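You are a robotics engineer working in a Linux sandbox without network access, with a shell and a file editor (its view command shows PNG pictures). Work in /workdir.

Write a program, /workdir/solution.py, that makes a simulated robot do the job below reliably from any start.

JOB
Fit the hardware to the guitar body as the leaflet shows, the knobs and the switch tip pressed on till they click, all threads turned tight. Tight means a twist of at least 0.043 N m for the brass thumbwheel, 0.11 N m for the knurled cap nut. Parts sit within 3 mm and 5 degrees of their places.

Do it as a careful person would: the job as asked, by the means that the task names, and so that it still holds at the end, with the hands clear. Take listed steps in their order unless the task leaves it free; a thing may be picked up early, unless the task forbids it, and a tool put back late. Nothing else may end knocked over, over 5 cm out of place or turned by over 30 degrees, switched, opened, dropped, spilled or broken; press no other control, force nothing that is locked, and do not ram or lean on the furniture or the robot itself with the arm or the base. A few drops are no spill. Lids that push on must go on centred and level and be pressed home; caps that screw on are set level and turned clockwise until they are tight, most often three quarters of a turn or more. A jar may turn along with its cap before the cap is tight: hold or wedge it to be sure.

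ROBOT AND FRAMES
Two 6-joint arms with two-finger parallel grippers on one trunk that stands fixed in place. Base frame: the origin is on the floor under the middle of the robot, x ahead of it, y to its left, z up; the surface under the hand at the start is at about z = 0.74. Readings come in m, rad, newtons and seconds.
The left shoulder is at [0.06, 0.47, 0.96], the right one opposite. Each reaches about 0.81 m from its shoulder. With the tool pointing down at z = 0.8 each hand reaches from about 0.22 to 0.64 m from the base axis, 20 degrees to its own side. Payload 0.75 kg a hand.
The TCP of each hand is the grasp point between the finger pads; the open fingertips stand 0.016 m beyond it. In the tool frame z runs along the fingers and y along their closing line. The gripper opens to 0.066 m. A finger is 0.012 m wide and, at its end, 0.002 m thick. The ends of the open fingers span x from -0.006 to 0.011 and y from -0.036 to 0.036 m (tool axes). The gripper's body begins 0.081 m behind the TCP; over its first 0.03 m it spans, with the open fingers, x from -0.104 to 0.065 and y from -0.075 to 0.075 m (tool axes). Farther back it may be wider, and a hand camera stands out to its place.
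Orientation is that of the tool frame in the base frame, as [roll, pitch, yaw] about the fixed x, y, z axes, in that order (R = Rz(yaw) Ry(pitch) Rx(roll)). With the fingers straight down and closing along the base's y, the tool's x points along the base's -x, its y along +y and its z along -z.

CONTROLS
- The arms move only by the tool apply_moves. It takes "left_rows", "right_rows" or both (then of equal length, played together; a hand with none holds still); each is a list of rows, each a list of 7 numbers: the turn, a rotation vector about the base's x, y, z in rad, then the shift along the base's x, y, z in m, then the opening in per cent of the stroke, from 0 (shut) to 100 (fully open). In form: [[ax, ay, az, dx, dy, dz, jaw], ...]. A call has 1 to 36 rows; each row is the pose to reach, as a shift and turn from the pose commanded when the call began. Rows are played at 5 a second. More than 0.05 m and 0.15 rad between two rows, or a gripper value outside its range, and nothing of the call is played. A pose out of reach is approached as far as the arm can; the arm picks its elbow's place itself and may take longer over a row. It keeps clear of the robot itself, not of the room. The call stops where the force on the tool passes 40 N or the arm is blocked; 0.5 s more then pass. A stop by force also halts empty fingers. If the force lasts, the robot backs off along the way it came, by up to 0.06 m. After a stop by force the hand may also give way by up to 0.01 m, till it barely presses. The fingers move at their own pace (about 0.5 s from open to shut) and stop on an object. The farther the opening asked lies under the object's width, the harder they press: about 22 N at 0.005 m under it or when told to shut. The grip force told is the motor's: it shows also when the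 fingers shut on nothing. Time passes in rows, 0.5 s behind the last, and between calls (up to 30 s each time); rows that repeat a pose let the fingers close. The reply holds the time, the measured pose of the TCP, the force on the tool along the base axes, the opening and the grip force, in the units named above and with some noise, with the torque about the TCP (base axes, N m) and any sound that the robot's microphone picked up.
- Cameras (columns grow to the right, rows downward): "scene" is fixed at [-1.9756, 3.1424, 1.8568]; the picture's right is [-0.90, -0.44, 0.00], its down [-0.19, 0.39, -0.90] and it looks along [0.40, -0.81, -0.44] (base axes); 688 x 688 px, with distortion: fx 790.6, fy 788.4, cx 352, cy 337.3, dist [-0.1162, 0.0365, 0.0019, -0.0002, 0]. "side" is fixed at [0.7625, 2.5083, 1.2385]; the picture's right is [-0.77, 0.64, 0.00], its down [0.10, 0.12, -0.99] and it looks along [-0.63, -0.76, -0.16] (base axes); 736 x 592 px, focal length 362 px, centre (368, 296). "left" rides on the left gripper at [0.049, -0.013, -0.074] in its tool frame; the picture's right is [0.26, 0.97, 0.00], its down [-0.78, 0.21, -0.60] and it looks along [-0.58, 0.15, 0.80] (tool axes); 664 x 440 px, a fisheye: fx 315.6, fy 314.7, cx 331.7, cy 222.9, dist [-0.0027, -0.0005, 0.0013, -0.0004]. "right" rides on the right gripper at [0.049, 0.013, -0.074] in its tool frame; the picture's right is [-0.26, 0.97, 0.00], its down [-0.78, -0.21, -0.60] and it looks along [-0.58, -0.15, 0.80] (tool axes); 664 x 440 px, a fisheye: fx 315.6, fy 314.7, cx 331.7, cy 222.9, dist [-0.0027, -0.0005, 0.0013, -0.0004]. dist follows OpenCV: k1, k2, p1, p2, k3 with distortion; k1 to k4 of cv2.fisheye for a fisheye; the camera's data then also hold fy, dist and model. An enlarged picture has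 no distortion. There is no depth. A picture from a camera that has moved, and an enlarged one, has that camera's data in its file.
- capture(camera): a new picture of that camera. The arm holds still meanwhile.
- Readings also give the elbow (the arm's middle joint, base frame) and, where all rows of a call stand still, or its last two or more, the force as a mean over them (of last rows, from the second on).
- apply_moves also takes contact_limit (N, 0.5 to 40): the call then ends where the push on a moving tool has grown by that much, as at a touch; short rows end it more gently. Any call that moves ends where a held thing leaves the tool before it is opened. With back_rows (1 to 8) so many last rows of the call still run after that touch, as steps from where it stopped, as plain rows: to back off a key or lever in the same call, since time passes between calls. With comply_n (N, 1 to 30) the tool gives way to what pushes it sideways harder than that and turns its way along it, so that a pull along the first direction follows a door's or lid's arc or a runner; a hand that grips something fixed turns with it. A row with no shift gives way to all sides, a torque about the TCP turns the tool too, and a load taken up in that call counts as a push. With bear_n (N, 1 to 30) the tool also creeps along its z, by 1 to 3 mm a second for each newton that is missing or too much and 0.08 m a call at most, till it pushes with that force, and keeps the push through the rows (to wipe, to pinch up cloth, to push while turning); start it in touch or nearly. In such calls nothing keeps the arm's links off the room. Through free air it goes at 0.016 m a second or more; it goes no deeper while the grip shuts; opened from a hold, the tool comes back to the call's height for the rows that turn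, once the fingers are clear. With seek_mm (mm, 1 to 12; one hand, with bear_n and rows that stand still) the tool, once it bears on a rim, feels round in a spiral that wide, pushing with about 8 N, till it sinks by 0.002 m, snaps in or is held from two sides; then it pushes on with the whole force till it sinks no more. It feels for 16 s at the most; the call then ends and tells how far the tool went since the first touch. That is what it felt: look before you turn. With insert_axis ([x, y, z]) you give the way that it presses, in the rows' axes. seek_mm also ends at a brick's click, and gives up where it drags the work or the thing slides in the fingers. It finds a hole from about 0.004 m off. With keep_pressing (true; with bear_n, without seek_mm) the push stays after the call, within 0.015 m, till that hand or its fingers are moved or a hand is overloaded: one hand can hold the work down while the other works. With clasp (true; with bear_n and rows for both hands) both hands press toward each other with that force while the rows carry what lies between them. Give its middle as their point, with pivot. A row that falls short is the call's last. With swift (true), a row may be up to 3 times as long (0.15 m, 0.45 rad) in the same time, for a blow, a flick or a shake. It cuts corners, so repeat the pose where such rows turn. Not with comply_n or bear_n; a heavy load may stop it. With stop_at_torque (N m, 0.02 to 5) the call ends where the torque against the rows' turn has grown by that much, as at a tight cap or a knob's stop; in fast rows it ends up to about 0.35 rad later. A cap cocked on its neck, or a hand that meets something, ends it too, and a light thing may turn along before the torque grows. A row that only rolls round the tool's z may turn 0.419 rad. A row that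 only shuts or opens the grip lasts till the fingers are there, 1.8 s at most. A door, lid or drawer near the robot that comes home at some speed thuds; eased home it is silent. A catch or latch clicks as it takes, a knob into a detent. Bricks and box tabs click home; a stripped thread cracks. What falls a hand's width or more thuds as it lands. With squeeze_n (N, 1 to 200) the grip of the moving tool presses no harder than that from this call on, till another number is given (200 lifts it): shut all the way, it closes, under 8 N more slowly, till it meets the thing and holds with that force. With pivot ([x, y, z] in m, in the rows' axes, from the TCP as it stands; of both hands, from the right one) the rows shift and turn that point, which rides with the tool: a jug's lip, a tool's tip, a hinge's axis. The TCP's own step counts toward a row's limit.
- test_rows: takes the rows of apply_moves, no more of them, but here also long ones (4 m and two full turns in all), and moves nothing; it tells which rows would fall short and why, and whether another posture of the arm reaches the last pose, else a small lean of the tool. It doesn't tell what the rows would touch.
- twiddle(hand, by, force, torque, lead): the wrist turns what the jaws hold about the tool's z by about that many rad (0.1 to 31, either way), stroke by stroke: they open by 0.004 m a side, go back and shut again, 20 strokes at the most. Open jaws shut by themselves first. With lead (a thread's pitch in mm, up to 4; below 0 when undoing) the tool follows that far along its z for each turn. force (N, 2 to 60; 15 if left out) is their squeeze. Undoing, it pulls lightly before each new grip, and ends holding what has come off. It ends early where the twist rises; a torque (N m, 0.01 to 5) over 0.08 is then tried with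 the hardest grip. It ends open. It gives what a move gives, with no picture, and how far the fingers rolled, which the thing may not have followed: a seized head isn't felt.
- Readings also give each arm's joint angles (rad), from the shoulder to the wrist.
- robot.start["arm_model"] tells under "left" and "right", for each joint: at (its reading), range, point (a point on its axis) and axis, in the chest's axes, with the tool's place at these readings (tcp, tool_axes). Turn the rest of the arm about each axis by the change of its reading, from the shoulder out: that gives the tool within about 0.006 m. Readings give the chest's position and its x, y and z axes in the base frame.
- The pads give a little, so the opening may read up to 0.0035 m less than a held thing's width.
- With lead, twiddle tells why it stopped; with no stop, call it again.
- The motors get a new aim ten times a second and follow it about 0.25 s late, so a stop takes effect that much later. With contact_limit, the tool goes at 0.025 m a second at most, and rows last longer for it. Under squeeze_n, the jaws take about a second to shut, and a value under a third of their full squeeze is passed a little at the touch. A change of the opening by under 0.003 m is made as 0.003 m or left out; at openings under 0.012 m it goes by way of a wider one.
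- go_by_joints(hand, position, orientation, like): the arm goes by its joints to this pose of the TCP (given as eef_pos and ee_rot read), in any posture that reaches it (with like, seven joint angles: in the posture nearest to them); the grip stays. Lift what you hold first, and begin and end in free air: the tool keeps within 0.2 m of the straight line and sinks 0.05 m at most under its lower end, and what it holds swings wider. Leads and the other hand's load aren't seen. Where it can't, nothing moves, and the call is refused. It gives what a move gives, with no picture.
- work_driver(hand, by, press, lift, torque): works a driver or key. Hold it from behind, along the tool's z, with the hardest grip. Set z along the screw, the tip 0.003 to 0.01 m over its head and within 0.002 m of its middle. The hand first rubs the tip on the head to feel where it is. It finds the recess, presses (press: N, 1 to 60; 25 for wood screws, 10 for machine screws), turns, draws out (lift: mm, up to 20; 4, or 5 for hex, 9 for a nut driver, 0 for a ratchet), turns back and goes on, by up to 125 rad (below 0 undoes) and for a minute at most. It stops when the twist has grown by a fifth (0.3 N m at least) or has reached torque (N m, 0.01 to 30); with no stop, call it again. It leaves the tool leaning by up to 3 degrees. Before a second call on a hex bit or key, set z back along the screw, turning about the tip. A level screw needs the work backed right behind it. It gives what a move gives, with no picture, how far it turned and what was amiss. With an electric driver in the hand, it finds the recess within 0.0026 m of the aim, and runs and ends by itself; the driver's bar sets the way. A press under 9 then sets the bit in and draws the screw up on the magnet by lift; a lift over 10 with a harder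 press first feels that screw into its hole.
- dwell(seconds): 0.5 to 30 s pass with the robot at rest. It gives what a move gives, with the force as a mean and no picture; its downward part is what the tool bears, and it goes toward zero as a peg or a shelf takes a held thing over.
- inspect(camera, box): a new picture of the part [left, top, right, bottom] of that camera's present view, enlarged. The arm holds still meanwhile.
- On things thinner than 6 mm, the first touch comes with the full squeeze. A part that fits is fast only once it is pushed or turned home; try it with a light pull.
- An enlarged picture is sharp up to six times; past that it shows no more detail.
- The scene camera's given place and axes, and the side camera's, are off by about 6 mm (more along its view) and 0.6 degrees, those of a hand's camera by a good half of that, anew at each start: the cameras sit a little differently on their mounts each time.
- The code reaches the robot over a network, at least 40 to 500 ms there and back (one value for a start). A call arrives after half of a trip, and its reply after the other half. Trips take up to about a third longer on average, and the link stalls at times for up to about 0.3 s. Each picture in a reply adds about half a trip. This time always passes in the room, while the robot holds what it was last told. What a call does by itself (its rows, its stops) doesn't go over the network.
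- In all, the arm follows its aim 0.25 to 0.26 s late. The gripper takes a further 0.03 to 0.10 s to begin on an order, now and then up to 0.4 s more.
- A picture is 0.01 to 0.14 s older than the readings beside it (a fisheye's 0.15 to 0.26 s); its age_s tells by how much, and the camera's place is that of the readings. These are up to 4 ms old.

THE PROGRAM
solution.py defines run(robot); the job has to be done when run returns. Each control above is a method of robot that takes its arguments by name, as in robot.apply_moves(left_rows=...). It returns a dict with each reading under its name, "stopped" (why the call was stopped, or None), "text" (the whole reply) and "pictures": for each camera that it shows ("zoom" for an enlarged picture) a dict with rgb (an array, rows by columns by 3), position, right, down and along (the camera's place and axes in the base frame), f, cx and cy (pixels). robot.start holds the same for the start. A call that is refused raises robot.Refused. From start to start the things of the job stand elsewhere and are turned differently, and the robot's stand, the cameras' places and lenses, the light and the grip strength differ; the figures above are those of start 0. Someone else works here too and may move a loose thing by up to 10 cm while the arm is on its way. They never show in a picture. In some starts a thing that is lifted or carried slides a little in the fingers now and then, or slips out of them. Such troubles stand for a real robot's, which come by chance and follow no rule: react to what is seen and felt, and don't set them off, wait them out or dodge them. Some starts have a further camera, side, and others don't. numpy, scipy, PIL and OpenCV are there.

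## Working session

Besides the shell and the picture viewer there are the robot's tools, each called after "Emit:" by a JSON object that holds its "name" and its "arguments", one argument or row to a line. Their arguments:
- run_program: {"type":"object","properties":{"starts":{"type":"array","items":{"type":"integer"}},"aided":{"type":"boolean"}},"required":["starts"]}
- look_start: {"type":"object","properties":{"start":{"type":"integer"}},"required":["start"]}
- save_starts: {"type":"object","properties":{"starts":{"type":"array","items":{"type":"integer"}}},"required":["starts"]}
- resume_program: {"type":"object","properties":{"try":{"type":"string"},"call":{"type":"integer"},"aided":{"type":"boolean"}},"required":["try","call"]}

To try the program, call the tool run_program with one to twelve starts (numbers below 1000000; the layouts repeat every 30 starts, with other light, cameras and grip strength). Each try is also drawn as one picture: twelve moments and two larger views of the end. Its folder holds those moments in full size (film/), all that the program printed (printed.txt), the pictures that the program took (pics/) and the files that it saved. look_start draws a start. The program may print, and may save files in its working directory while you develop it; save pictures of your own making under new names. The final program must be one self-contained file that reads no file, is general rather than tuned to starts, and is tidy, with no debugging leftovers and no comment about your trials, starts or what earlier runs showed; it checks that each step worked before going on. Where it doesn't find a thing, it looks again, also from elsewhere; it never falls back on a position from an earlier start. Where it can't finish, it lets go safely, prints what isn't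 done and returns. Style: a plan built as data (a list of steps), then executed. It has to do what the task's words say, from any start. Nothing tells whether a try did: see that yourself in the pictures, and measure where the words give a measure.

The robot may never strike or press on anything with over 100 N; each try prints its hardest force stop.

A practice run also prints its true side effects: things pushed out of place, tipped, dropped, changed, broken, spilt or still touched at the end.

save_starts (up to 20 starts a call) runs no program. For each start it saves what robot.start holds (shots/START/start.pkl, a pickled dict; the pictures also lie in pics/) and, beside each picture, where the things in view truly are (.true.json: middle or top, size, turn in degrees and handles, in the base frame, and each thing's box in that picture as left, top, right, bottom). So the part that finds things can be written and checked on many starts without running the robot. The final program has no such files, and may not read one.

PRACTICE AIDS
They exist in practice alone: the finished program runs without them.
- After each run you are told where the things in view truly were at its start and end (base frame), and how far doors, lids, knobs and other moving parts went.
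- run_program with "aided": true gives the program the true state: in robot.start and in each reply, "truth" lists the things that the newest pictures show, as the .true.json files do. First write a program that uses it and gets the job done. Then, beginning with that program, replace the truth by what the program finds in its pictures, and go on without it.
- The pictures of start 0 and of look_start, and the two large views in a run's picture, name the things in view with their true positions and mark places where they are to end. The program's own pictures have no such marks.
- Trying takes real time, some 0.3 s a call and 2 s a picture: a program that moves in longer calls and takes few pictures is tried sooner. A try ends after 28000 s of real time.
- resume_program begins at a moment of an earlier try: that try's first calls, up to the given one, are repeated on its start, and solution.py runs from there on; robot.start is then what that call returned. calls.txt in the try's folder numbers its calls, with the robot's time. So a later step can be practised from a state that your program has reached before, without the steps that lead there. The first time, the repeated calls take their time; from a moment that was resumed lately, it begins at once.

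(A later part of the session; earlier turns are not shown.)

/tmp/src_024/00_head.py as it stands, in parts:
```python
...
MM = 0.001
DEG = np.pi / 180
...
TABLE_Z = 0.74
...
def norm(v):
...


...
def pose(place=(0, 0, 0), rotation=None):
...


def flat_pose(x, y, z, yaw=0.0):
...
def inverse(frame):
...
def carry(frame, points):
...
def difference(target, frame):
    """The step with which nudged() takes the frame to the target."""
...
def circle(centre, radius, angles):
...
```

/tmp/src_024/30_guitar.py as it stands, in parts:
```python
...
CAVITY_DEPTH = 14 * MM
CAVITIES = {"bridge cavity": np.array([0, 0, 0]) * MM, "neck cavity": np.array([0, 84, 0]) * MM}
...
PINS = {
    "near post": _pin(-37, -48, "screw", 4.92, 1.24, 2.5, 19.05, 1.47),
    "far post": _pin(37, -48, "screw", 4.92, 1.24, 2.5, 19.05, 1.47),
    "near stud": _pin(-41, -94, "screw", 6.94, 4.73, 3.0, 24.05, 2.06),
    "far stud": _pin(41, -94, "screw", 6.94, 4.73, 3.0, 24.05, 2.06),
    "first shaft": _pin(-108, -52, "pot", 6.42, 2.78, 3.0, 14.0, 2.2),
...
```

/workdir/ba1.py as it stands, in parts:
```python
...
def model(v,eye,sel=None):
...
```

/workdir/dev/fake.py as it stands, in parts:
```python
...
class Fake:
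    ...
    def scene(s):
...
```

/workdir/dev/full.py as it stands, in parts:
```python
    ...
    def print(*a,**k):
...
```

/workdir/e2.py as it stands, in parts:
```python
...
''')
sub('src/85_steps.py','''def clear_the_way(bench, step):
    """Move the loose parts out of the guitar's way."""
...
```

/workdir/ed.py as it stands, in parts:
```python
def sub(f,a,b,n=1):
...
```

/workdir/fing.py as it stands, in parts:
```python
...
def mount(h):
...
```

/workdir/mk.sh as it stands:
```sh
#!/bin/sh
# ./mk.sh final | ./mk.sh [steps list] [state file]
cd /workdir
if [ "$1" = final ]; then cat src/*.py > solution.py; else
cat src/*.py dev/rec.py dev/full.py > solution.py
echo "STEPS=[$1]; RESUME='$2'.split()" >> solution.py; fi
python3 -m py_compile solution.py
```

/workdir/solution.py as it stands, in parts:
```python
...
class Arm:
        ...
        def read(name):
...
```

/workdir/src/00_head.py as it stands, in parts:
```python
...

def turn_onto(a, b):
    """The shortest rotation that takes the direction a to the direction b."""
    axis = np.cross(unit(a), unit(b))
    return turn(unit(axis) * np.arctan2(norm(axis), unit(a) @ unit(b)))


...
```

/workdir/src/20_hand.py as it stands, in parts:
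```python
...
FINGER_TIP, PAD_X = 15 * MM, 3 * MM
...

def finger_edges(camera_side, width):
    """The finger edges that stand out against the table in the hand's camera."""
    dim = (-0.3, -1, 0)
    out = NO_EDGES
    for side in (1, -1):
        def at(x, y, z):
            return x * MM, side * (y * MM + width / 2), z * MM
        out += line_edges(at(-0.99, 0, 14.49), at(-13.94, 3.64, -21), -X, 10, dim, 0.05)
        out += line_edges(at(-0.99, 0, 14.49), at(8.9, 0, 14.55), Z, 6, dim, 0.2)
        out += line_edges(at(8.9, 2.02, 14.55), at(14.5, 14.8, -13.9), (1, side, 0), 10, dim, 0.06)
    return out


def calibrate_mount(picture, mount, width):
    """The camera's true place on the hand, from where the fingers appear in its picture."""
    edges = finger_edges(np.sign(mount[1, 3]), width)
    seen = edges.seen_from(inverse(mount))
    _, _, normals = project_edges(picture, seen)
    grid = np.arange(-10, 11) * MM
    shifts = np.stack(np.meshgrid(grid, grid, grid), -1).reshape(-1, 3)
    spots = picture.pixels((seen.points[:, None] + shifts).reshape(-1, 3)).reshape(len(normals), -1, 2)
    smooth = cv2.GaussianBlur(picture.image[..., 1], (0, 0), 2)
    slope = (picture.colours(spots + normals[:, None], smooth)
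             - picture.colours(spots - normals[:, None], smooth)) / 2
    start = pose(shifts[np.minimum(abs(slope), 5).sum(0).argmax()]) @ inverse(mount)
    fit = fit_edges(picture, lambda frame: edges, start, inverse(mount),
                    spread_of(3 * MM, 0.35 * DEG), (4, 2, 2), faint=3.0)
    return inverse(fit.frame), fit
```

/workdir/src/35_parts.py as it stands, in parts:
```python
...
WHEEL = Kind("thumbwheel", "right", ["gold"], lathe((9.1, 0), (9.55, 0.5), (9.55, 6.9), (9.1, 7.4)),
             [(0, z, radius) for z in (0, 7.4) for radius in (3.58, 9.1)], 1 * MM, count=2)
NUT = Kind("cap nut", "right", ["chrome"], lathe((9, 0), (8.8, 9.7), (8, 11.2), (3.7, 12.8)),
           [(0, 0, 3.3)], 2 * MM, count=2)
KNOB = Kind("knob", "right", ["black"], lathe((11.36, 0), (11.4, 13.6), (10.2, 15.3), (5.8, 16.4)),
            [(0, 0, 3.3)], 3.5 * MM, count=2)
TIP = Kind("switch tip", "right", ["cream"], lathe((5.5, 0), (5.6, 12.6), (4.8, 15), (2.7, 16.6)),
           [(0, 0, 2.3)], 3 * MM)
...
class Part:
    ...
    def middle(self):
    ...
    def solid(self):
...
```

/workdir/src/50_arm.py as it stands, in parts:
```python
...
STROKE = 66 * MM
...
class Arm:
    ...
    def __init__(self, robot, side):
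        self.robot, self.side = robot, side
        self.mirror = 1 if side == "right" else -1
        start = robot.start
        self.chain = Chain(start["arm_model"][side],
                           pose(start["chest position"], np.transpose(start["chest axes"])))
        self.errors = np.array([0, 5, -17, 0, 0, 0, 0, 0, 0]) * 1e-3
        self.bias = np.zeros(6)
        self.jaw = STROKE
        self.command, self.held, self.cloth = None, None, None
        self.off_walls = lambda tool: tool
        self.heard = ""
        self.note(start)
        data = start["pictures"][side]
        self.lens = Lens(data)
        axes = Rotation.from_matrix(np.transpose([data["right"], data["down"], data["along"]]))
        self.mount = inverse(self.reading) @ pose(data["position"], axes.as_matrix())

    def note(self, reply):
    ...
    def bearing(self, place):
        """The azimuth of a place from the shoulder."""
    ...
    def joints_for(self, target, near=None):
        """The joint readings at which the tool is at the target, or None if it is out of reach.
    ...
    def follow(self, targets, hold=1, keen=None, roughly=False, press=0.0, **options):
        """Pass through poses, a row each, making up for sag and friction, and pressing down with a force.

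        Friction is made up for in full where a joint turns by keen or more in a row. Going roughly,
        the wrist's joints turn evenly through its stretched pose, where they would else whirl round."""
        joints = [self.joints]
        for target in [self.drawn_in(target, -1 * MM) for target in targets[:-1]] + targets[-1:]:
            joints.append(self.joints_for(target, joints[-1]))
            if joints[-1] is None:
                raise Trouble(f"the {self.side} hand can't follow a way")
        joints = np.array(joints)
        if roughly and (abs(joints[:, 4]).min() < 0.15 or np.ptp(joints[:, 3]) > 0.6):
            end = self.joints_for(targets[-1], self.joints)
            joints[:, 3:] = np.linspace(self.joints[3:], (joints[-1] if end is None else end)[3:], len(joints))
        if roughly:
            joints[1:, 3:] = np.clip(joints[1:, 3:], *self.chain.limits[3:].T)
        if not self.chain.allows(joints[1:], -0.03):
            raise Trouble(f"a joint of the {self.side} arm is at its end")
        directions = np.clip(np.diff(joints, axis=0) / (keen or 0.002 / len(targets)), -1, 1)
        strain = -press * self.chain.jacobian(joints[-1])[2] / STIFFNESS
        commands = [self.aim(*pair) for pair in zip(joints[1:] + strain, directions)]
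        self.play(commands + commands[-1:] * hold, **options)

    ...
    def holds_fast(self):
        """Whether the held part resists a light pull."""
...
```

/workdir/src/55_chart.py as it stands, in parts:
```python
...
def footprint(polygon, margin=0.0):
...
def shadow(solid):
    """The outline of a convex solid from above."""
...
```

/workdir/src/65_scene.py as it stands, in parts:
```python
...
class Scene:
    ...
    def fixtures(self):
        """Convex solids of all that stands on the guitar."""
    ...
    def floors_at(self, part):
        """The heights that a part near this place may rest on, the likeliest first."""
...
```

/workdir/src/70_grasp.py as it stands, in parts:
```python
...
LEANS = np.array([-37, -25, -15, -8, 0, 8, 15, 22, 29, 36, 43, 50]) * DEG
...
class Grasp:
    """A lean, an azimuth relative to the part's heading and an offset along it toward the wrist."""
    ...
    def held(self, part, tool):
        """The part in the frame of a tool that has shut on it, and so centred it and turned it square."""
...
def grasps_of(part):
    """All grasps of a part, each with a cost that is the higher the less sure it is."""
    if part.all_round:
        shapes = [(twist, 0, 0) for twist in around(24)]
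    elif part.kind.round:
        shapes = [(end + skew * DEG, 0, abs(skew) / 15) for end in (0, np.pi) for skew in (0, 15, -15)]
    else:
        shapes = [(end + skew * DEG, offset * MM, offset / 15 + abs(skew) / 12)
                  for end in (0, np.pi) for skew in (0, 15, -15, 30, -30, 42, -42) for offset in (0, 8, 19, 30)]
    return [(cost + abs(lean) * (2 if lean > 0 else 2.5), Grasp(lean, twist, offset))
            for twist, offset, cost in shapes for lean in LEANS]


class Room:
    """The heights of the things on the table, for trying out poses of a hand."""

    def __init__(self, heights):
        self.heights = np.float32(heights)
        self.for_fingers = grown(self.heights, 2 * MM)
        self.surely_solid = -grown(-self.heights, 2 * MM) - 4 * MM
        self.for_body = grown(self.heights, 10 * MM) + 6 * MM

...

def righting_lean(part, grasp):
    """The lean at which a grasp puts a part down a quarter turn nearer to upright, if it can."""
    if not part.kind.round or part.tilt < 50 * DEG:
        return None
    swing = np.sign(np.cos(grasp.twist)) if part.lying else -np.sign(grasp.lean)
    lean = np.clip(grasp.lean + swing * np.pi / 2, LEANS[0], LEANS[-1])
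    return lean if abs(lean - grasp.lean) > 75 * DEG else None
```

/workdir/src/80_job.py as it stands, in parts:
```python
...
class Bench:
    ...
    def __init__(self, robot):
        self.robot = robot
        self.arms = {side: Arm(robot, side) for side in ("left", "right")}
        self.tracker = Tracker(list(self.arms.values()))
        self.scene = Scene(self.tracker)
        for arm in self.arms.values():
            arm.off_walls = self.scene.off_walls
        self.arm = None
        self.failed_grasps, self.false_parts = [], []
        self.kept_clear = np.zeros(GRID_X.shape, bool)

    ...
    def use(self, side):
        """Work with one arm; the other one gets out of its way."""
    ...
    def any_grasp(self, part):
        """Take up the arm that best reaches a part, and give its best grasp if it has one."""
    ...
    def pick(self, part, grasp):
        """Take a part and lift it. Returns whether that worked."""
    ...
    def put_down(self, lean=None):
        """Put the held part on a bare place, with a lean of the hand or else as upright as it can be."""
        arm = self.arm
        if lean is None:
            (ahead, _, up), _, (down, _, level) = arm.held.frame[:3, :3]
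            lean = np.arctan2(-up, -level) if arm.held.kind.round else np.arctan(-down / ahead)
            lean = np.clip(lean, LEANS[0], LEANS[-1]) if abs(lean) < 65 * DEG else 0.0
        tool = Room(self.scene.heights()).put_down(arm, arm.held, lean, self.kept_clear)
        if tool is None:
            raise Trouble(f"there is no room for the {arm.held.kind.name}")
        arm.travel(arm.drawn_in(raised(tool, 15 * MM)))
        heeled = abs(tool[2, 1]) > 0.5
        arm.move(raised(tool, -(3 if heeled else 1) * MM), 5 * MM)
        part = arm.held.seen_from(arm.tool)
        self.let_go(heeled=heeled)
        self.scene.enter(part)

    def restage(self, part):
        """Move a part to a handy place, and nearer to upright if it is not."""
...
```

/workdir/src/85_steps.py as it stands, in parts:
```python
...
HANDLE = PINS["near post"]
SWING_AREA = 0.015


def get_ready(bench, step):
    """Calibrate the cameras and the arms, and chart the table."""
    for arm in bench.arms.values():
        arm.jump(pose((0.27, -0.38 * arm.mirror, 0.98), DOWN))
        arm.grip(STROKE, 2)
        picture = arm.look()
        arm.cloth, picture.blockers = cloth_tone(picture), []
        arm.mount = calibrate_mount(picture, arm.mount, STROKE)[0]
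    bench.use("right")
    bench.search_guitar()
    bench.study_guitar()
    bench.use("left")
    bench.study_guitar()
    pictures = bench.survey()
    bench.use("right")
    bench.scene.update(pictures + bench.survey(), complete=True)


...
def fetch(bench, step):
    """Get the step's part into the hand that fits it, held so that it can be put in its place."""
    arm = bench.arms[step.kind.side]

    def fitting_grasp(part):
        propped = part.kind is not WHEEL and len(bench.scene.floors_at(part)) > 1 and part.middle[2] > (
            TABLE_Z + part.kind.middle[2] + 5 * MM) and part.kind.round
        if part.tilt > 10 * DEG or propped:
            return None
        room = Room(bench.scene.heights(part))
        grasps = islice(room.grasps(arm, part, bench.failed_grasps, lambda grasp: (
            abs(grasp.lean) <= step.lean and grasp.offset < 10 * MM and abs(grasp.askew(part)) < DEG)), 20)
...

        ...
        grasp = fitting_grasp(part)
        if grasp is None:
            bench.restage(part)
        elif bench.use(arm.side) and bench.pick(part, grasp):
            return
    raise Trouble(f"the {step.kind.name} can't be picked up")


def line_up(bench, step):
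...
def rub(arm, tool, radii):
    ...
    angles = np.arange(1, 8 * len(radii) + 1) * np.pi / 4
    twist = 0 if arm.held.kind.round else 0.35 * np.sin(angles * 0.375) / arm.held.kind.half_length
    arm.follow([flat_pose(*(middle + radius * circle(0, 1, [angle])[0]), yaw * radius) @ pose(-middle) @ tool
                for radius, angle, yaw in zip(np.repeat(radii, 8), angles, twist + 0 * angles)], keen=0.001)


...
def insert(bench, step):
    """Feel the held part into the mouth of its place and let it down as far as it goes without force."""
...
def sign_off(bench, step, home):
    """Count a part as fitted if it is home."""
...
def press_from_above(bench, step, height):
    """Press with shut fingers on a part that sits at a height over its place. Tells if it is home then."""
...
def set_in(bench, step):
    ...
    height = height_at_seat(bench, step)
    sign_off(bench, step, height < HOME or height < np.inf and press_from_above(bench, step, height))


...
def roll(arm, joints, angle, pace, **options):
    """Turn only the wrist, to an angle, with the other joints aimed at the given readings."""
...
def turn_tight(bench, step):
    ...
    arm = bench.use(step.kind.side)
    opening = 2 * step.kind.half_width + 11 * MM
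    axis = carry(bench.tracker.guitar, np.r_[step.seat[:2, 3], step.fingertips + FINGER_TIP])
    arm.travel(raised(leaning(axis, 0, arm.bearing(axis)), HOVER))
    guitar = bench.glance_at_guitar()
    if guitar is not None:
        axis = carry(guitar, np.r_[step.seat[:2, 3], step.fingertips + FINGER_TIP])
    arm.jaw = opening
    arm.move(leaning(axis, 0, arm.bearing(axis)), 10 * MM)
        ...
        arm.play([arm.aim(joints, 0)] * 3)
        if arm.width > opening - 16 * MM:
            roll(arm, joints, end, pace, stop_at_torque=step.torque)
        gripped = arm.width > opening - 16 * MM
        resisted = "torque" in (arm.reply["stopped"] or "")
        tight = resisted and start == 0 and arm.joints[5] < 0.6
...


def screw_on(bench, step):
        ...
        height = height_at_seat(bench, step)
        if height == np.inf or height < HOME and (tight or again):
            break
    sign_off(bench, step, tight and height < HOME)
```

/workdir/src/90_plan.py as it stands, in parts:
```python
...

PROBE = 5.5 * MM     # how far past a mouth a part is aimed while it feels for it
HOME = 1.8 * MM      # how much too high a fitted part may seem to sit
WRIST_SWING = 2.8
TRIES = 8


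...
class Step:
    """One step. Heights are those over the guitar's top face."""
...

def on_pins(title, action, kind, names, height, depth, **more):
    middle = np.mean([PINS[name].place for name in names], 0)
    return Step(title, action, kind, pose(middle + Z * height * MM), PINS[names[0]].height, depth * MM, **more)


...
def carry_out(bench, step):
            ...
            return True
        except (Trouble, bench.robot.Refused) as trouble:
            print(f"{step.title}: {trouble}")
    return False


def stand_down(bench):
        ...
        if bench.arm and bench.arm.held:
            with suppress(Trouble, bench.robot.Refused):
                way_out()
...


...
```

```bash
cd /workdir && cp -r src /tmp/src_026pre && ./mk.sh && cat dev/fake.py | head -150 && (OMP_NUM_THREADS=1 timeout 500 python3 dev/fake.py 0 2 7 9 > /tmp/f1.txt 2>&1 & U=1 OMP_NUM_THREADS=1 timeout 500 python3 dev/fake.py 1 4 8 12 > /tmp/f2.txt 2>&1; wait; tail -30 /tmp/f1.txt; tail -40 /tmp/f2.txt)
```

```text
"""planner smoke test: perfect kinematics and perception"""
exec(open('/workdir/dev/util.py').read())
import types, traceback
LAY=pickle.load(open('/workdir/layouts.pkl','rb'))
START=pickle.load(open('/workdir/shots/0/start.pkl','rb'))
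KN={'brass thumbwheel':WHEEL,'knurled cap nut':NUT,'control knob':KNOB,'switch tip':TIP,'bridge':BRIDGE,'stop tailpiece':TAILPIECE,'cream pickup':CREAM_PICKUP,'black pickup':BLACK_PICKUP}
def layout(n,rng):
    parts=[];G=(.568,-.014);board=None
    for t in LAY[n]:
        c=np.array(t['centre'])
        if t['name']=='guitar body': G=c[:2]
        if t['name']=='peg board': board=flat_pose(c[0],c[1],.74,np.radians(t['yaw']+90))
        k=KN.get(t['name'])
        if k:
            R=turn(Z*np.radians(t['yaw']+90))
            if t['tilt']: R=turn(Z*rng.uniform(0,6.28))@turn(Y*np.radians(90 if t['tilt']>80 else t['tilt']))
            parts.append(Part(k,k.resting(c,R,t['foot_top_z'][0])))
    for k,cnt in((WHEEL,2),(NUT,2),(KNOB,2),(TIP,1)):
        while sum(p.kind is k for p in parts)<cnt: parts.append(Part(k,flat_pose(rng.uniform(.35,.68),rng.uniform(-.58,-.54),.74)))
    return parts,np.array([G[0],G[1]-.018,0]),board
class Fake:
    class Refused(Exception): pass
    def __init__(s,parts,place,board):
        s.y0=place[1]; s.start=START; s.parts,s.place,s.board=parts,place,board; s.t=0; s.n=0; s.events=[]
        s.arm={h:Arm(s,h) for h in('left','right')}; s.held={h:None for h in s.arm}; s.cmd={h:a.reading for h,a in s.arm.items()}; s.turned={}; s.heard=''; s.pinned=None
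    def reply(s,stopped=None):
        r=dict(stopped=stopped,text=s.heard,clock=s.t); s.heard=''; s.n+=1; s.t+=.8
        for h,a in s.arm.items():
            T=a.chain.forward(a.joints)
            r.update({h+'_eef_pos':T[:3,3],h+'_ee_rot':Rotation.from_matrix(T[:3,:3]).as_euler('xyz'),h+'_joint angles':np.insert(a.joints,2,0),h+'_gripper_width':a.width,h+'_ft_force':np.zeros(3),h+'_torque':np.zeros(3)})
        return r
    def setj(s,h,q,check=True):
        a=s.arm[h]; old=a.tool; dq=q[5]-a.joints[5]; a.joints=q; H=s.held[h]
        if isinstance(H,Part):
            H.frame=a.tool@inverse(old)@H.frame; s.turned[id(H)]=s.turned.get(id(H),0)+dq*s.onpin(H)
            if H.kind in(KNOB,TIP) and s.onpin(H) and H.frame[2,3]<.782+(.0034 if H.kind is KNOB else .0136): s.heard='heard: snap'
        elif H=='post':
            g=Tracker.frame_at(s.place); p=carry(g,HANDLE.place)[:2]; d=(a.tool-old)[:2,3]; l=p-g[:2,3]
            yaw=s.place[2]+(l[0]*d[1]-l[1]*d[0])/SWING_AREA; g=flat_pose(*(p+d),0,yaw)@pose(-HANDLE.place); s.place=np.r_[g[:2,3],yaw]; s.H=None
        if H!='post':
            if s.H is None: s.H=s.scene().heights()
            P=carry(a.tool,BODY_POINTS); pen=(s.H[cells_of(P)]-P[:,2]).max()
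            if pen>0: s.events.append('body hits %.0f'%(pen*1000)); os.environ.get('V') and sys.stdout.write('%s %s %s\n'%([f.name for f in traceback.extract_stack()][5:],P[(s.H[cells_of(P)]-P[:,2]).argmax()],a.tool[:3,3]))
            if check:
                P=carry(a.tool,finger_points(a.width))
                if isinstance(H,Part): P=np.vstack([P,H.solid])
                pen=(s.H[cells_of(P)]-P[:,2]).max()
                if pen>-.005: s.events.append('travel hits %.0f'%(pen*1000))
    H=None
    def scene(s):
        tr=Tracker([]); tr.place=s.place; sc=Scene(tr); sc.board=s.board; sc.loose=[p for p in s.parts if p not in s.held.values()]
        sc.foreign=(GRID_X<.176)|(GRID_Y<s.y0-.61)|(GRID_Y>.59)|((GRID_X>.75)&(abs(GRID_Y)<.21)); return sc
    def onpin(s,p):
        return any(norm((carry(Tracker.frame_at(s.place),q.place)-p.middle)[:2])<.004 for q in PINS.values()) and p.frame[2,3]<.782+.0245
    def go_by_joints(s,hand,position,orientation,like):
        a=s.arm[hand]; T=pose(position,Rotation.from_euler('xyz',orientation).as_matrix()); q,m=a.chain.solve(T,np.array(like)[MOVING_JOINTS]); assert m<1e-3
        q0=a.joints
        for u in np.linspace(0,1,12)[1:]: s.setj(hand,q0+u*(q-q0))
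        s.cmd[hand]=T; s.t+=1.5; return s.reply()
    def apply_moves(s,left_rows=None,right_rows=None,stop_at_torque=None):
        h='left' if left_rows else 'right'; rows=np.array(left_rows or right_rows); a=s.arm[h]; c0=s.cmd[h]; assert 0<len(rows)<=36
        for r in rows:
            T=nudged(c0,np.r_[r[3:6],r[:3]]); d=difference(T,s.cmd[h]); assert norm(d[:3])<=.05 and norm(d[3:])<=.419 and 0<=r[6]<=100.0
            s.cmd[h]=T; H=s.held[h]; s.t+=.2
            q,m=a.chain.solve(T,a.joints)
            if m>.003: s.events.append('row short %.3f'%m)
            if not a.chain.allows(q,-.01): s.events.append('limit %s'%q)
            if abs(q-a.joints)[3]>.7: s.events.append('whirl %.1f'%(q-a.joints)[3])
            if isinstance(H,Part) and H.kind is NUT and s.turned.get(id(H),0)>3 and T[2,3]>a.chain.forward(a.joints)[2,3]+.0005: continue
            s.setj(h,q,False); s.jaw(h,r[6]/100*STROKE)
            if stop_at_torque and isinstance(H,Part) and s.turned[id(H)]>25: s.cmd[h]=a.chain.forward(a.joints); return s.reply('torque')
        return s.reply()
    def jaw(s,h,w):
        a=s.arm[h]; H=s.held[h]; pad=carry(a.tool,(PAD_X,0,.011))
        if H is not None:
            if w>a.width:
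                s.held[h]=None; a.width=w; s.H=None
                if isinstance(H,Part):
                    G=Tracker.frame_at(s.place)
                    for st in PLAN:
                        if st.kind is H.kind and norm((carry(G,st.seat[:3,3])-H.frame[:3,3])[:2])<.004: H.frame=G@st.seat; return
                    up=H.frame[2,2]
                    if H.kind.round: R=np.eye(3) if up>.85 else turn(X*np.pi) if up<-.85 else turn_onto(H.frame[:3,2],H.frame[:3,2]*(1,1,0))@H.frame[:3,:3]
                    else: R=turn(Z*yaw_of(H.frame))@turn(X*(0 if up>.65 else np.pi if up<-.55 else np.copysign(np.pi/2,H.frame[2,1])))
                    drop=H.solid[:,2].min()-.74; H.frame=H.kind.resting(H.middle,R,.74); s.events.append('put %s %.0f,%.0f'%(H.kind.name,*(H.middle[:2]*1000))+(' drop %.0f'%(drop*1000) if abs(drop)>.003 else '')+(' tilt %.0f'%np.degrees(H.tilt) if H.tilt>.1 else ''))
            return
        if w==0:
            for p in s.parts:
                q=carry(inverse(p.frame),pad)
                if (abs(q-p.kind.middle)<np.array([p.kind.half_length,p.kind.half_width,p.kind.height/2])+.003).all():
                    s.held[h]=p; a.width=p.width-.001; s.H=None
                    if not s.onpin(p) and not p.kind.round: p.frame=a.tool@Grasp(0,0).held(p,a.tool).frame
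                    return
            if norm((carry(Tracker.frame_at(s.place),HANDLE.place)-pad)[:2])<.006: s.held[h]='post'; a.width=.004; return
        a.width=w
    def dwell(s,seconds): return s.reply()
F=None
Arm.aim=lambda a,j,d:a.chain.forward(j); STIFFNESS=STIFFNESS*1e6
Arm.look=lambda a,p=None:types.SimpleNamespace(blockers=[],camera=a.camera)
cloth_tone=lambda p:0; calibrate_mount=lambda p,m,w:(m,None)
def _obs(t,a,p,g=None): t.place=F.place.copy(); return t.guitar
Tracker.observe=_obs
def _sg(b): b.wide_picture(b.view(b.arm,*SEARCH_VIEWS[0])); _obs(b.tracker,0,0)
Bench.search_guitar=_sg
def _upd(sc,pics,complete=False):
    t=F.scene(); sc.board,sc.foreign=t.board,t.foreign; sc.leeway=CELL*cv2.distanceTransform(np.uint8(sc.foreign*FOREIGN_Z<WALL_Z),cv2.DIST_L2,5); G=Tracker.frame_at(F.place)
    sc.loose=[Part(p.kind,flat_pose(*p.middle[:2],.74,yaw_of(p.frame))) for p in t.loose if not any(norm((carry(G,f.middle)-p.middle))<.004 for f in sc.tracker.fitted)]
Scene.update=_upd
def near(g,r=.015):
    p=min((p for p in F.parts if p.kind.name==g.kind.name),key=lambda p:norm((p.middle-g.middle)[:2]))
    return Part(p.kind,p.frame.copy(),float(norm((p.middle-g.middle)[:2])<r))
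readings=lambda pic,g,fl:[near(g)]; agreed=lambda pics,pool:pool[0]; slid=lambda pic,p,*a:p; refined=lambda pic,p,*a,**k:near(p); in_hand=lambda pic,p,t:near(p)
_rake=Bench.rake
def rake(b,part,tool):
    p=min(F.parts,key=lambda q:norm(q.middle-part.middle)); c=carry(tool,FINGER_BACK); d=-unit(tool[:3,2]*(1,1,0))*RAKE_WAY*.8/10; F.events.append('rake '+p.kind.name)
    for _ in range(10):
        l=c-p.middle; a=(l[0]*d[1]-l[1]*d[0])/(l[:2]@l[:2]+p.kind.half_length**2/3); p.frame=pose(c+d,turn(Z*a))@pose(-c)@p.frame; c=c+d
    F.H=None; _rake(b,part,tool)
Bench.rake=rake
def trial(n,edit=None):
    global F, print
    import builtins
    rng=np.random.default_rng(n); parts,place,board=layout(n%30,rng)
    if edit: edit(parts,rng)
    F=Fake(parts,place,board); said=[]; print=lambda *a:said.append(' '.join(a)); t0=time.time()
    try: run(F)
    except Exception: said.append(traceback.format_exc()[-900:])
    print=builtins.print
    if os.environ.get('V'): print('\n'.join(said))
    ev=[e for i,e in enumerate(F.events) if i==0 or e.split()[:2]!=F.events[i-1].split()[:2] or e.startswith('put')]
    print(n,'t%.0f n%d cpu%.0f yaw%.0f'%(F.t,F.n,time.time()-t0,np.degrees(F.place[2])),'; '.join(ev)[:260],'||',[s for s in said if not s.startswith(('done','NOT'))][:2],flush=True)
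if __name__=='__main__':
    def upset(parts,rng):
        for p in parts:
            if not p.kind.round and rng.random()<.7: p.frame=p.kind.resting(p.middle,p.frame[:3,:3]@turn(X*DEG*rng.choice([90,-90,p.kind.upset])),.74)
        w=[p for p in parts if p.kind is WHEEL][0]; w.frame=flat_pose(rng.uniform(.3,.55),F0-.61+.027,.74)
    for n in sys.argv[1:]:
        F0=layout(int(n)%30,np.random.default_rng(0))[1][1]
        trial(int(n),upset if os.environ.get('U') else None)
0 t791 n435 cpu46 yaw-40 put knob 374,-392; put bridge 422,408 || []
2 t890 n494 cpu52 yaw-32 put knob 374,-400; put tailpiece 506,474; put cap nut 422,-450 tilt 90; put cap nut 422,-450; put cap nut 422,-450 || []
7 t845 n469 cpu53 yaw-32 put cream pickup 466,448; put black pickup 512,340; put tailpiece 372,352; put switch tip 430,-400 || []
9 t737 n403 cpu35 yaw-32  || []
1 t1047 n582 cpu80 yaw-32 put cap nut 430,-400; put thumbwheel 368,-408; put tailpiece 454,352 drop 16 tilt 90; put tailpiece 418,388; put cream pickup 424,394 tilt 90; put cream pickup 424,394; put black pickup 470,370 tilt 90; put black pickup 430,400 || []
4 t1004 n557 cpu75 yaw-32 put black pickup 456,318 tilt 90; put thumbwheel 454,-452; put bridge 338,384; put tailpiece 420,454 drop -3; put cap nut 454,-450; put cap nut 454,-450; put black pickup 430,400 || []
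8 t1004 n553 cpu56 yaw-32 put knob 386,-408; put bridge 396,354; put thumbwheel 396,-474; put tailpiece 390,350 tilt 90; put tailpiece 362,392; rake cap nut; put cap nut 374,-344 || []
12 t1030 n572 cpu40 yaw-32 put cap nut 458,-432; put thumbwheel 406,-338; put bridge 426,400; put tailpiece 470,376 drop 20 tilt 90; put tailpiece 426,400 drop -3; put cream pickup 430,398; put black pickup 430,400; put knob 414,-414 || []
```

```bash
cd /workdir && ./mk.sh final && awk 'length>110 {print FILENAME":"FNR": "length": "$0}' src/*.py; python3 -m pyflakes solution.py 2>&1 | head; python3 - <<'E'
import ast,re,collections
s=open('/workdir/solution.py').read()
t=ast.parse(s)
names=collections.Counter(re.findall(r'[A-Za-z_][A-Za-z_0-9]*',s))
for n in ast.walk(t):
    if isinstance(n,(ast.FunctionDef,ast.ClassDef)) and names[n.name]<2: print('unused def',n.name)
    if isinstance(n,ast.FunctionDef):
        used={x.id for x in ast.walk(n) if isinstance(x,ast.Name)}
        for a in n.args.args:
            if a.arg not in used and a.arg!='self': print('unused arg',n.name,a.arg)
        st=collections.Counter(x.id for x in ast.walk(n) if isinstance(x,ast.Name) and isinstance(x.ctx,ast.Load))
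        for x in ast.walk(n):
            if isinstance(x,ast.Name) and isinstance(x.ctx,ast.Store) and st[x.id]==0 and x.id!='_': print('unused var',n.name,x.id)
for n in t.body:
    if isinstance(n,ast.Assign):
        for x in ast.walk(n):
            if isinstance(x,ast.Name) and isinstance(x.ctx,ast.Store) and names[x.id]<2: print('unused const',x.id)
E
cat dev/full.py dev/rec.py | head -120
```

```text
src/40_kin.py:15: 114:         self.tool = chest @ pose(model["tcp"], Rotation.from_matrix(np.transpose(model["tool_axes"])).as_matrix())
src/50_arm.py:194: 111:             joints[:, 3:] = np.linspace(self.joints[3:], (joints[-1] if end is None else end)[3:], len(joints))
src/65_scene.py:59: 112:         return [carry(self.guitar, solid) for solid in solids + [part.envelope for part in self.tracker.fitted]]
src/65_scene.py:78: 114:         floors += [solid[:, 2].max() for solid in self.fixtures() if (footprint(shadow(solid)) & under).any()][:1]
src/70_grasp.py:59: 112:                   for end in (0, np.pi) for skew in (0, 15, -15, 30, -30, 42, -42) for offset in (0, 8, 19, 30)]
src/70_grasp.py:103: 114:                 cost += sum(0.8 for other in failed if norm(difference(other, tool) * (25, 25, 0, 1, 1, 1)) < 0.6)
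src/80_job.py:109: 114:         """The loose part of a kind to go for: of sure ones that on the guitar or the nearest, else the surest."""
src/80_job.py:164: 114:         grasp = grasp or self.any_grasp(guess) or Grasp(LEANS[-5], self.arm.bearing(guess.middle) - guess.heading)
src/80_job.py:214: 112:         if part.kind.round and any(norm((part.middle - pin)[:2]) < 5 * MM for pin in pins) and arm.holds_fast():
src/90_plan.py:25: 111:     return Step(title, action, kind, pose(middle + Z * height * MM), PINS[names[0]].height, depth * MM, **more)
src/90_plan.py:29: 114:     return Step(f"{kind.name} into the {name}", set_in, kind, pose(CAVITIES[name] - Z * CAVITY_DEPTH), 0, 11 * MM)
python3.13: No module named pyflakes
unused arg finger_edges camera_side
unused arg get_ready step
unused arg bring_guitar_near step
unused def __add__
unused def __post_init__

# ======== dev wrapper ========
import sys as _sys, time as _time, traceback as _tb, os as _os
np.set_printoptions(suppress=True,linewidth=200,precision=1)
_NAMES={'thumbwheel':'brass thumbwheel','cap nut':'knurled cap nut','knob':'control knob','tailpiece':'stop tailpiece'}
_KINDS={k.name:k for ks in LOOKALIKES for k in ks}
_S=dict(robot=None,bench=None,depth=0,tag='',base=0)
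def _clock():
    for _,_,r in _S['robot'].log[::-1]:
        if 'clock' in r: return r['clock']
def _ncalls(): return _S['base']+sum(l[0] not in('note','start') for l in _S['robot'].log)
def _log(*a): print('%6.1f #%d'%(_clock(),_ncalls()),'  '*_S['depth'],*a,file=_S['out'])
def _truth(name,near=None):
    name=_NAMES.get(name,name)
    for _,_,r in _S['robot'].log[::-1]:
        T=[t for t in r.get('truth',[]) if t['name']==name]
        if T: return min(T,key=lambda t:norm(np.array(t['centre'])-near)) if near is not None else T[0]
        if r.get('pictures') and name!='guitar body': return None
def _gtrue():
    G=_truth('guitar body')
    if G is None: return None
    return flat_pose(G['centre'][0],G['centre'][1],.782,np.radians(G['yaw']+90))@pose((.003,-.018,0))
def _pt(p,truth=True):
    if p is None: return 'None'
    s='%s %s tilt %.0f head %.0f m%.2f'%(p.kind.name,p.middle*1000,np.degrees(p.tilt),np.degrees(p.heading),p.merit)
    t=truth and _truth(p.kind.name,p.middle)
    if t: s+=' | err %s ttilt %s tyaw %s'%((p.middle-t['centre'])*1000,t['tilt'],t['yaw'])
    return s
def _gr(g): return 'None' if g is None else 'lean %.0f twist %.0f off %.0f'%(np.degrees(g.lean),np.degrees(g.twist),g.offset*1000)
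def _wrap(owner,name,after=None,before=None):
    old=owner[name] if isinstance(owner,dict) else getattr(owner,name)
    def new(*a,**k):
        if before is not None: _log(name+'>',before(*a,**k))
        tag=_S['tag']
        if name not in('move','settle','grip'): _S['tag']=name
        _S['depth']+=before is not None
        try: r=old(*a,**k)
        finally: _S['depth']-=before is not None; _S['tag']=tag
        if after is not None:
            try:
                s=after(r,*a,**k)
                if s is not None: _log(name,s)
            except Exception: _log('logerr',_tb.format_exc()[-300:])
        return r
    if isinstance(owner,dict): owner[name]=new
    else: setattr(owner,name,new)
def _arm(a):
    h=' '.join(l for l in a.reply['text'].splitlines() if 'heard' in l)
    return 'F %s T %s w %.1f %s %s'%(a.force,np.round(a.reply[a.side+'_torque'],2).tolist(),a.width*1000,a.reply['stopped'] or '',h)
def _held(a): return 'None' if a.held is None else '%s rot %s m%.2f'%(a.held.frame[:3,3]*1000,np.degrees(turn_vector(turn_onto(-Z,a.held.frame[:3,2]))),a.held.merit)
def _rel(b,G):
    a=b.arm; s=''
    if a.held is not None and G is not None:
        p=a.held.seen_from(inverse(G)@a.tool); s=' held in G %s tilt %.1f yaw %.1f'%(p.middle*1000,np.degrees(p.tilt),np.degrees(yaw_of(p.frame)))
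        t=_truth(p.kind.name,carry(G,p.middle)); Gt=_gtrue()
        if t and Gt is not None: s+=' true %s ttilt %s tyaw %.0f'%(carry(inverse(Gt),t['centre'])*1000,t['tilt'],t['yaw']-np.degrees(yaw_of(Gt)))
    return s
def _glance(G,b,*x):
    if G is None: return 'NONE'
    Gt=_gtrue(); d=difference(G,b.tracker.guitar)
    return '%s %s place %s %.1f'%(d[:3]*1000,np.degrees(d[3:]),b.tracker.place[:2]*1000,np.degrees(b.tracker.place[2]))+('' if Gt is None else ' true %s %.0f'%(Gt[:2,3]*1000,np.degrees(yaw_of(Gt))))+_rel(b,G)
def _seat(p,b,step):
    s='%.1f'%(p*1000)
    t=_truth(step.kind.name,carry(b.tracker.guitar,step.seat[:3,3])); Gt=_gtrue()
    if t and Gt is not None: s+=' | true off %s foot %.0f tilt %s'%((carry(inverse(Gt),t['centre'])-step.seat[:3,3])[:2]*1000,(t['foot_top_z'][0]-.782)*1000,t['tilt'])
    return s
_G=globals()
_QUIET=('','wide_picture','close_picture','park','use','survey','study_guitar','look_about','examine','search_guitar','let_go')
_wrap(Arm,'move',lambda r,a,*x,**k:None if _S['tag'] in _QUIET and not a.reply['stopped'] else 'miss %s z %.1f %s'%(r[:3]*1000,a.tool[2,3]*1000,_arm(a)))
_wrap(Arm,'grip',lambda r,a,w,*x,**k:None if w==STROKE else '%.0f -> %s'%(w*1000,_arm(a)))
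_wrap(Bench,'examine',lambda r,*a,**k:_pt(r),lambda b,g,gr=None,**k:_pt(g,False)+' '+_gr(gr))
_wrap(Bench,'pick',lambda r,b,p,g:str(r),lambda b,p,g:b.arm.side+' '+p.kind.name+' '+_gr(g))
_wrap(Bench,'look_in_hand',lambda r,b:_held(b.arm),lambda b:_held(b.arm))
_wrap(Bench,'glance_at_guitar',_glance)
_wrap(Tracker,'observe',lambda r,t,a,p,*x:None if r is not None else 'failed')
for _n in('search_guitar','study_guitar','survey','look_about','put_down','restage','rake'): _wrap(Bench,_n,None,lambda b,*a,**k:'')
for _n in('wide_picture','close_picture','park','let_go'): _wrap(Bench,_n)
_wrap(Scene,'update',lambda r,s,*a,**k:'; '.join('%s %.0f %.0f m%.2f'%(p.kind.name,*(p.middle[:2]*1000),p.merit) for p in s.loose))
for _n in('fetch','line_up','insert','start_thread','recover','look_if_left_on'): _wrap(_G,_n,None,lambda *a:'')
_wrap(_G,'turn_tight',lambda r,*a:str(r),lambda *a:'')
_wrap(_G,'push_till_click',lambda r,*a:str(r),lambda *a:'')
_wrap(_G,'depth_in',lambda r,a,t:'%.1f'%(r*1000))
_wrap(_G,'rub',lambda r,a,t,radii,*x,**k:'%s off %s %s'%(np.array(radii)*1000,difference(a.tool,t)[:3]*1000,_arm(a)))
_wrap(_G,'roll',lambda r,a,j,ang,pace,**k:'to %.2f at %.2f z %.1f %s'%(ang,a.joints[5],a.tool[2,3]*1000,_arm(a)))
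_wrap(_G,'seen_at_seat',_seat)
_wrap(_G,'press_from_above',lambda r,*a:str(r),lambda *a:'')
_wrap(Arm,'holds_fast',lambda r,*a:str(r))
_oldpicture=Arm.picture
def _picture(a,data):
    _S['robot'].note('picture',dict(camera=a.camera,tool=a.tool,mount=a.mount,width=a.width,side=a.side,tag=_S['tag'],cloth=a.cloth,held=a.held and _dp(a.held),
        place=_S['bench'] and _S['bench'].tracker.place.copy(),fitted=_S['bench'] and [_dp(p) for p in _S['bench'].tracker.fitted],call=_ncalls()))
    return _oldpicture(a,data)
Arm.picture=_picture
def _dp(p): return (p.kind.name,p.frame,p.merit)
def _lp(d): return Part(_KINDS[d[0]],d[1],d[2])
def _save(b,i):
    _pk.dump(dict(call=_ncalls(),start=_S['start'],arm=b.arm and b.arm.side,
      arms={s:{k:getattr(a,k) for k in('errors','bias','jaw','command','mount','cloth')} for s,a in b.arms.items()},
      tr=dict(place=b.tracker.place,spread=b.tracker.spread),fitted=[_dp(p) for p in b.tracker.fitted],loose=[_dp(p) for p in b.scene.loose],
      scene=dict(board=b.scene.board,foreign=b.scene.foreign,leeway=b.scene.leeway),bench={k:getattr(b,k) for k in('failed_grasps','false_parts','kept_clear')}),open(f'state{i}.pkl','wb'))
def _restore(robot,path):
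    s=_pk.load(open(path,'rb')); now=robot.start; S=_pk.loads(_pk.dumps(s['start']))
    for p in S['pictures'].values(): p['rgb']=np.zeros((440,664,3))
    robot.start=S; b=_Bench(robot); _S['start']=s['start']; _S['base']=s['call']
    for k,d in s['arms'].items(): b.arms[k].__dict__.update(d); b.arms[k].note(now); b.arms[k].heard=''
    b.arm=b.arms.get(s['arm']); b.tracker.__dict__.update(s['tr']); b.scene.__dict__.update(s['scene']); b.__dict__.update(s['bench'])
    b.tracker.fitted=[_lp(p) for p in s['fitted']]; b.scene.loose=[_lp(p) for p in s['loose']]
    return b
_Bench=Bench; _run=run; _carry_out=carry_out; _ALL=list(PLAN)
def carry_out(bench,step):
    i=[s is step for s in _ALL].index(True); _save(bench,i); _S['depth']=0; _log('==== STEP',i,step.title); _S['robot'].flush()
    _S['fault']=FAULTS and step.kind and FAULTS[_S['ticket']%len(FAULTS)][i-2]
    n=UPSETS and step.kind and UPSETS[_S['ticket']%len(UPSETS)][i-2]
    if n and n.isdigit():
        try: _upset(bench,step,int(n))
        except Trouble as e: _log('UPSET failed',e)
    return _carry_out(bench,step)
def _upset(b,step,n):
    global righting_heels
    old=righting_heels
```

```bash
cd /workdir && cat > /tmp/tidy.py <<'E'
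from ed import sub
sub('src/20_hand.py','def finger_edges(camera_side, width):','def finger_edges(width):')
sub('src/20_hand.py','edges = finger_edges(np.sign(mount[1, 3]), width)','edges = finger_edges(width)')
sub('src/20_hand.py','    return inverse(fit.frame), fit\n','    return inverse(fit.frame)\n')
sub('src/85_steps.py','calibrate_mount(picture, arm.mount, STROKE)[0]','calibrate_mount(picture, arm.mount, STROKE)')
sub('dev/fake.py','calibrate_mount=lambda p,m,w:(m,None)','calibrate_mount=lambda p,m,w:m')
sub('src/40_kin.py','''        self.tool = chest @ pose(model["tcp"], Rotation.from_matrix(np.transpose(model["tool_axes"])).as_matrix())
''','''        self.tool = chest @ pose(model["tcp"], from_axes(*model["tool_axes"]))
''')
sub('src/00_head.py','''def turn_onto(a, b):''','''def from_axes(x, y, z):
    """The rotation matrix nearest to three axes."""
    return Rotation.from_matrix(np.transpose([x, y, z])).as_matrix()


def turn_onto(a, b):''')
sub('src/50_arm.py','''        axes = Rotation.from_matrix(np.transpose([data["right"], data["down"], data["along"]]))
        self.mount = inverse(self.reading) @ pose(data["position"], axes.as_matrix())
''','''        camera = pose(data["position"], from_axes(data["right"], data["down"], data["along"]))
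        self.mount = inverse(self.reading) @ camera
''')
sub('src/50_arm.py','''            end = self.joints_for(targets[-1], self.joints)
            joints[:, 3:] = np.linspace(self.joints[3:], (joints[-1] if end is None else end)[3:], len(joints))
''','''            direct = self.joints_for(targets[-1], self.joints)
            end = joints[-1] if direct is None else direct
            joints[:, 3:] = np.linspace(self.joints[3:], end[3:], len(joints))
''')
sub('src/65_scene.py','''        return [carry(self.guitar, solid) for solid in solids + [part.envelope for part in self.tracker.fitted]]
''','''        solids += [part.envelope for part in self.tracker.fitted]
        return [carry(self.guitar, solid) for solid in solids]
''')
sub('src/65_scene.py','''        floors += [solid[:, 2].max() for solid in self.fixtures() if (footprint(shadow(solid)) & under).any()][:1]
''','''        props = [solid for solid in self.fixtures() if (footprint(shadow(solid)) & under).any()]
        floors += [solid[:, 2].max() for solid in props[:1]]
''')
sub('src/70_grasp.py','''        shapes = [(end + skew * DEG, offset * MM, offset / 15 + abs(skew) / 12)
                  for end in (0, np.pi) for skew in (0, 15, -15, 30, -30, 42, -42) for offset in (0, 8, 19, 30)]
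''','''        shapes = [(end + skew * DEG, offset * MM, offset / 15 + abs(skew) / 12) for end, skew, offset
                  in product((0, np.pi), (0, 15, -15, 30, -30, 42, -42), (0, 8, 19, 30))]
''')
sub('src/70_grasp.py','''                cost += sum(0.8 for other in failed if norm(difference(other, tool) * (25, 25, 0, 1, 1, 1)) < 0.6)
''','''                cost += 0.8 * sum(much_alike(other, tool) for other in failed)
''')
sub('src/70_grasp.py','''class Room:''','''def much_alike(tool, other):
    """Whether two tool poses are much the same grasp."""
    return norm(difference(tool, other) * (25, 25, 0, 1, 1, 1)) < 0.6


class Room:''')
sub('src/80_job.py','''"""The loose part of a kind to go for: of sure ones that on the guitar or the nearest, else the surest."""''',
 '''"""The loose part of a kind to go for: the surest, then one on the guitar, then the nearest."""''')
sub('src/80_job.py','''        grasp = grasp or self.any_grasp(guess) or Grasp(LEANS[-5], self.arm.bearing(guess.middle) - guess.heading)
''','''        else:
            grasp = self.any_grasp(guess) or Grasp(22 * DEG, self.arm.bearing(guess.middle) - guess.heading)
''')
sub('src/80_job.py','''        if part.kind.round and any(norm((part.middle - pin)[:2]) < 5 * MM for pin in pins) and arm.holds_fast():
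''','''        on_pin = part.kind.round and any(norm((part.middle - pin)[:2]) < 5 * MM for pin in pins)
        if on_pin and arm.holds_fast():
''')
sub('src/80_job.py','''        if lean is None:
            (ahead, _, up), _, (down, _, level) = arm.held.frame[:3, :3]
            lean = np.arctan2(-up, -level) if arm.held.kind.round else np.arctan(-down / ahead)
            lean = np.clip(lean, LEANS[0], LEANS[-1]) if abs(lean) < 65 * DEG else 0.0
''','''        if lean is None:
            lean = levelling_lean(arm.held)
''')
sub('src/70_grasp.py','''def righting_lean(part, grasp):''','''def levelling_lean(held):
    """The lean of the hand at which a held round part stands upright, or a long one lies level."""
    length, _, up = held.frame[:3, :3].T
    lean = np.arctan2(-up[0], -up[2]) if held.kind.round else np.arctan(-length[2] / length[0])
    return np.clip(lean, LEANS[0], LEANS[-1]) if abs(lean) < 65 * DEG else 0.0


def righting_lean(part, grasp):''')
sub('src/90_plan.py','''    return Step(title, action, kind, pose(middle + Z * height * MM), PINS[names[0]].height, depth * MM, **more)
''','''    seat = pose(middle + Z * height * MM)
    return Step(title, action, kind, seat, PINS[names[0]].height, depth * MM, **more)
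''')
sub('src/90_plan.py','''def on_pins(title, action, kind, names, height, depth, **more):
''','''def on_pins(title, action, kind, names, height, depth, **more):
    """The step for a part whose foot ends at a height on the named pins. Its figures are in mm."""
''')
sub('src/90_plan.py','''    return Step(f"{kind.name} into the {name}", set_in, kind, pose(CAVITIES[name] - Z * CAVITY_DEPTH), 0, 11 * MM)
''','''    seat = pose(CAVITIES[name] - Z * CAVITY_DEPTH)
    return Step(f"{kind.name} into the {name}", set_in, kind, seat, depth=11 * MM)
''')
sub('src/90_plan.py','''PROBE = 5.5 * MM     # how far past a mouth a part is aimed while it feels for it
HOME = 1.8 * MM      # how much too high a fitted part may seem to sit
WRIST_SWING = 2.8
TRIES = 8
''','''TRIES = 8
''')
sub('src/85_steps.py','''SWING_AREA = 0.015
''','''SWING_AREA = 0.015   # the greater, the less a towed guitar swings round
PROBE = 5.5 * MM     # how far past a mouth a part is aimed while it feels for it
HOME = 1.8 * MM      # how much too high a fitted part may seem to sit
WRIST_SWING = 2.8
''')
sub('src/85_steps.py','''        propped = part.kind is not WHEEL and len(bench.scene.floors_at(part)) > 1 and part.middle[2] > (
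            TABLE_Z + part.kind.middle[2] + 5 * MM) and part.kind.round
''','''        aloft = part.middle[2] > TABLE_Z + part.kind.middle[2] + 5 * MM
        propped = part.kind in (NUT, KNOB, TIP) and aloft and len(bench.scene.floors_at(part)) > 1
''')
sub('src/85_steps.py','''        if grasp is None:
            bench.restage(part)
        elif bench.use(arm.side) and bench.pick(part, grasp):
            return
''','''        if grasp is None:
            bench.restage(part)
            continue
        bench.use(arm.side)
        if bench.pick(part, grasp):
            return
''')
sub('src/85_steps.py','''    twist = 0 if arm.held.kind.round else 0.35 * np.sin(angles * 0.375) / arm.held.kind.half_length
    arm.follow([flat_pose(*(middle + radius * circle(0, 1, [angle])[0]), yaw * radius) @ pose(-middle) @ tool
                for radius, angle, yaw in zip(np.repeat(radii, 8), angles, twist + 0 * angles)], keen=0.001)
''','''    radii = np.repeat(radii, 8)
    places = middle + radii[:, None] * circle(0, 1, angles)
    wag = 0 if arm.held.kind.round else 0.35 / arm.held.kind.half_length
    yaws = wag * radii * np.sin(angles * 0.375)
    arm.follow([flat_pose(*place, yaw) @ pose(-middle) @ tool for place, yaw in zip(places, yaws)],
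               keen=0.001)
''')
sub('src/85_steps.py','''        if arm.width > opening - 16 * MM:
            roll(arm, joints, end, pace, stop_at_torque=step.torque)
        gripped = arm.width > opening - 16 * MM
''','''        if arm.width > least_width:
            roll(arm, joints, end, pace, stop_at_torque=step.torque)
        gripped = arm.width > least_width
''')
sub('src/85_steps.py','''    opening = 2 * step.kind.half_width + 11 * MM
    axis = carry(bench.tracker.guitar, np.r_[step.seat[:2, 3], step.fingertips + FINGER_TIP])
''','''    opening, least_width = 2 * step.kind.half_width + np.array([11, -5]) * MM
    hub = np.r_[step.seat[:2, 3], step.fingertips + FINGER_TIP]
    axis = carry(bench.tracker.guitar, hub)
''')
sub('src/85_steps.py','''        axis = carry(guitar, np.r_[step.seat[:2, 3], step.fingertips + FINGER_TIP])
''','''        axis = carry(guitar, hub)
''')
sub('src/85_steps.py','''    sign_off(bench, step, height < HOME or height < np.inf and press_from_above(bench, step, height))
''','''    sign_off(bench, step, height < HOME or (height < np.inf and press_from_above(bench, step, height)))
''')
sub('src/85_steps.py','''        if height == np.inf or height < HOME and (tight or again):
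''','''        if height == np.inf or (height < HOME and (tight or again)):
''')
# mishaps
sub('src/90_plan.py','''        except (Trouble, bench.robot.Refused) as trouble:
''','''        except bench.mishaps as trouble:
''')
sub('src/90_plan.py','with suppress(Trouble, bench.robot.Refused):','with suppress(*bench.mishaps):',2)
sub('src/80_job.py','''        self.robot = robot
        self.arms = {side''','''        self.mishaps = (Trouble, robot.Refused, ValueError, cv2.error)     # the last two: fits that fail
        self.arms = {side''')
E
cat ed.py; grep -n "bench.robot\|b.robot" src/*.py dev/*.py; python3 - <<'E'
import sys; sys.path.insert(0,'/workdir')
exec(open('/tmp/tidy.py').read())
E
./mk.sh final && awk 'length>110 {print FILENAME":"FNR": "length": "$0}' src/*.py; grep -n "bench.robot\|self.robot" src/*.py; grep -n "robot" dev/util.py dev/full.py | head -20
```

```text
def sub(f,a,b,n=1):
    f='/workdir/'+f; s=open(f).read(); assert s.count(a)==n,(f,a,s.count(a)); open(f,'w').write(s.replace(a,b))
src/90_plan.py:77:        except (Trouble, bench.robot.Refused) as trouble:
src/90_plan.py:86:            with suppress(Trouble, bench.robot.Refused):
src/90_plan.py:89:        with suppress(Trouble, bench.robot.Refused):
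src/50_arm.py:25:        self.robot, self.side = robot, side
src/50_arm.py:147:            self.note(self.robot.go_by_joints(
src/50_arm.py:153:        except self.robot.Refused:
src/50_arm.py:169:            self.note(self.robot.apply_moves(**{f"{self.side}_rows": rows}, **options))
src/50_arm.py:251:        return self.note(self.robot.dwell(seconds=seconds))
src/50_arm.py:256:            data = self.robot.capture(camera=self.side)["pictures"][self.side]
src/50_arm.py:262:            data = self.robot.inspect(camera=self.side, box=box)["pictures"]["zoom"]
dev/full.py:7:_S=dict(robot=None,bench=None,depth=0,tag='',base=0)
dev/full.py:9:    for _,_,r in _S['robot'].log[::-1]:
dev/full.py:11:def _ncalls(): return _S['base']+sum(l[0] not in('note','start') for l in _S['robot'].log)
dev/full.py:15:    for _,_,r in _S['robot'].log[::-1]:
dev/full.py:90:    _S['robot'].note('picture',dict(camera=a.camera,tool=a.tool,mount=a.mount,width=a.width,side=a.side,tag=_S['tag'],cloth=a.cloth,held=a.held and _dp(a.held),
dev/full.py:101:def _restore(robot,path):
dev/full.py:102:    s=_pk.load(open(path,'rb')); now=robot.start; S=_pk.loads(_pk.dumps(s['start']))
dev/full.py:104:    robot.start=S; b=_Bench(robot); _S['start']=s['start']; _S['base']=s['call']
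dev/full.py:111:    i=[s is step for s in _ALL].index(True); _save(bench,i); _S['depth']=0; _log('==== STEP',i,step.title); _S['robot'].flush()
dev/full.py:145:def run(robot):
dev/full.py:147:    robot=_S['robot']=Recorder(robot); _S['out']=open('out.txt','w',buffering=1); _S['start']=robot.log[0][2]
dev/full.py:158:    try: _run(robot)
dev/full.py:161:    finally: robot.flush()
```

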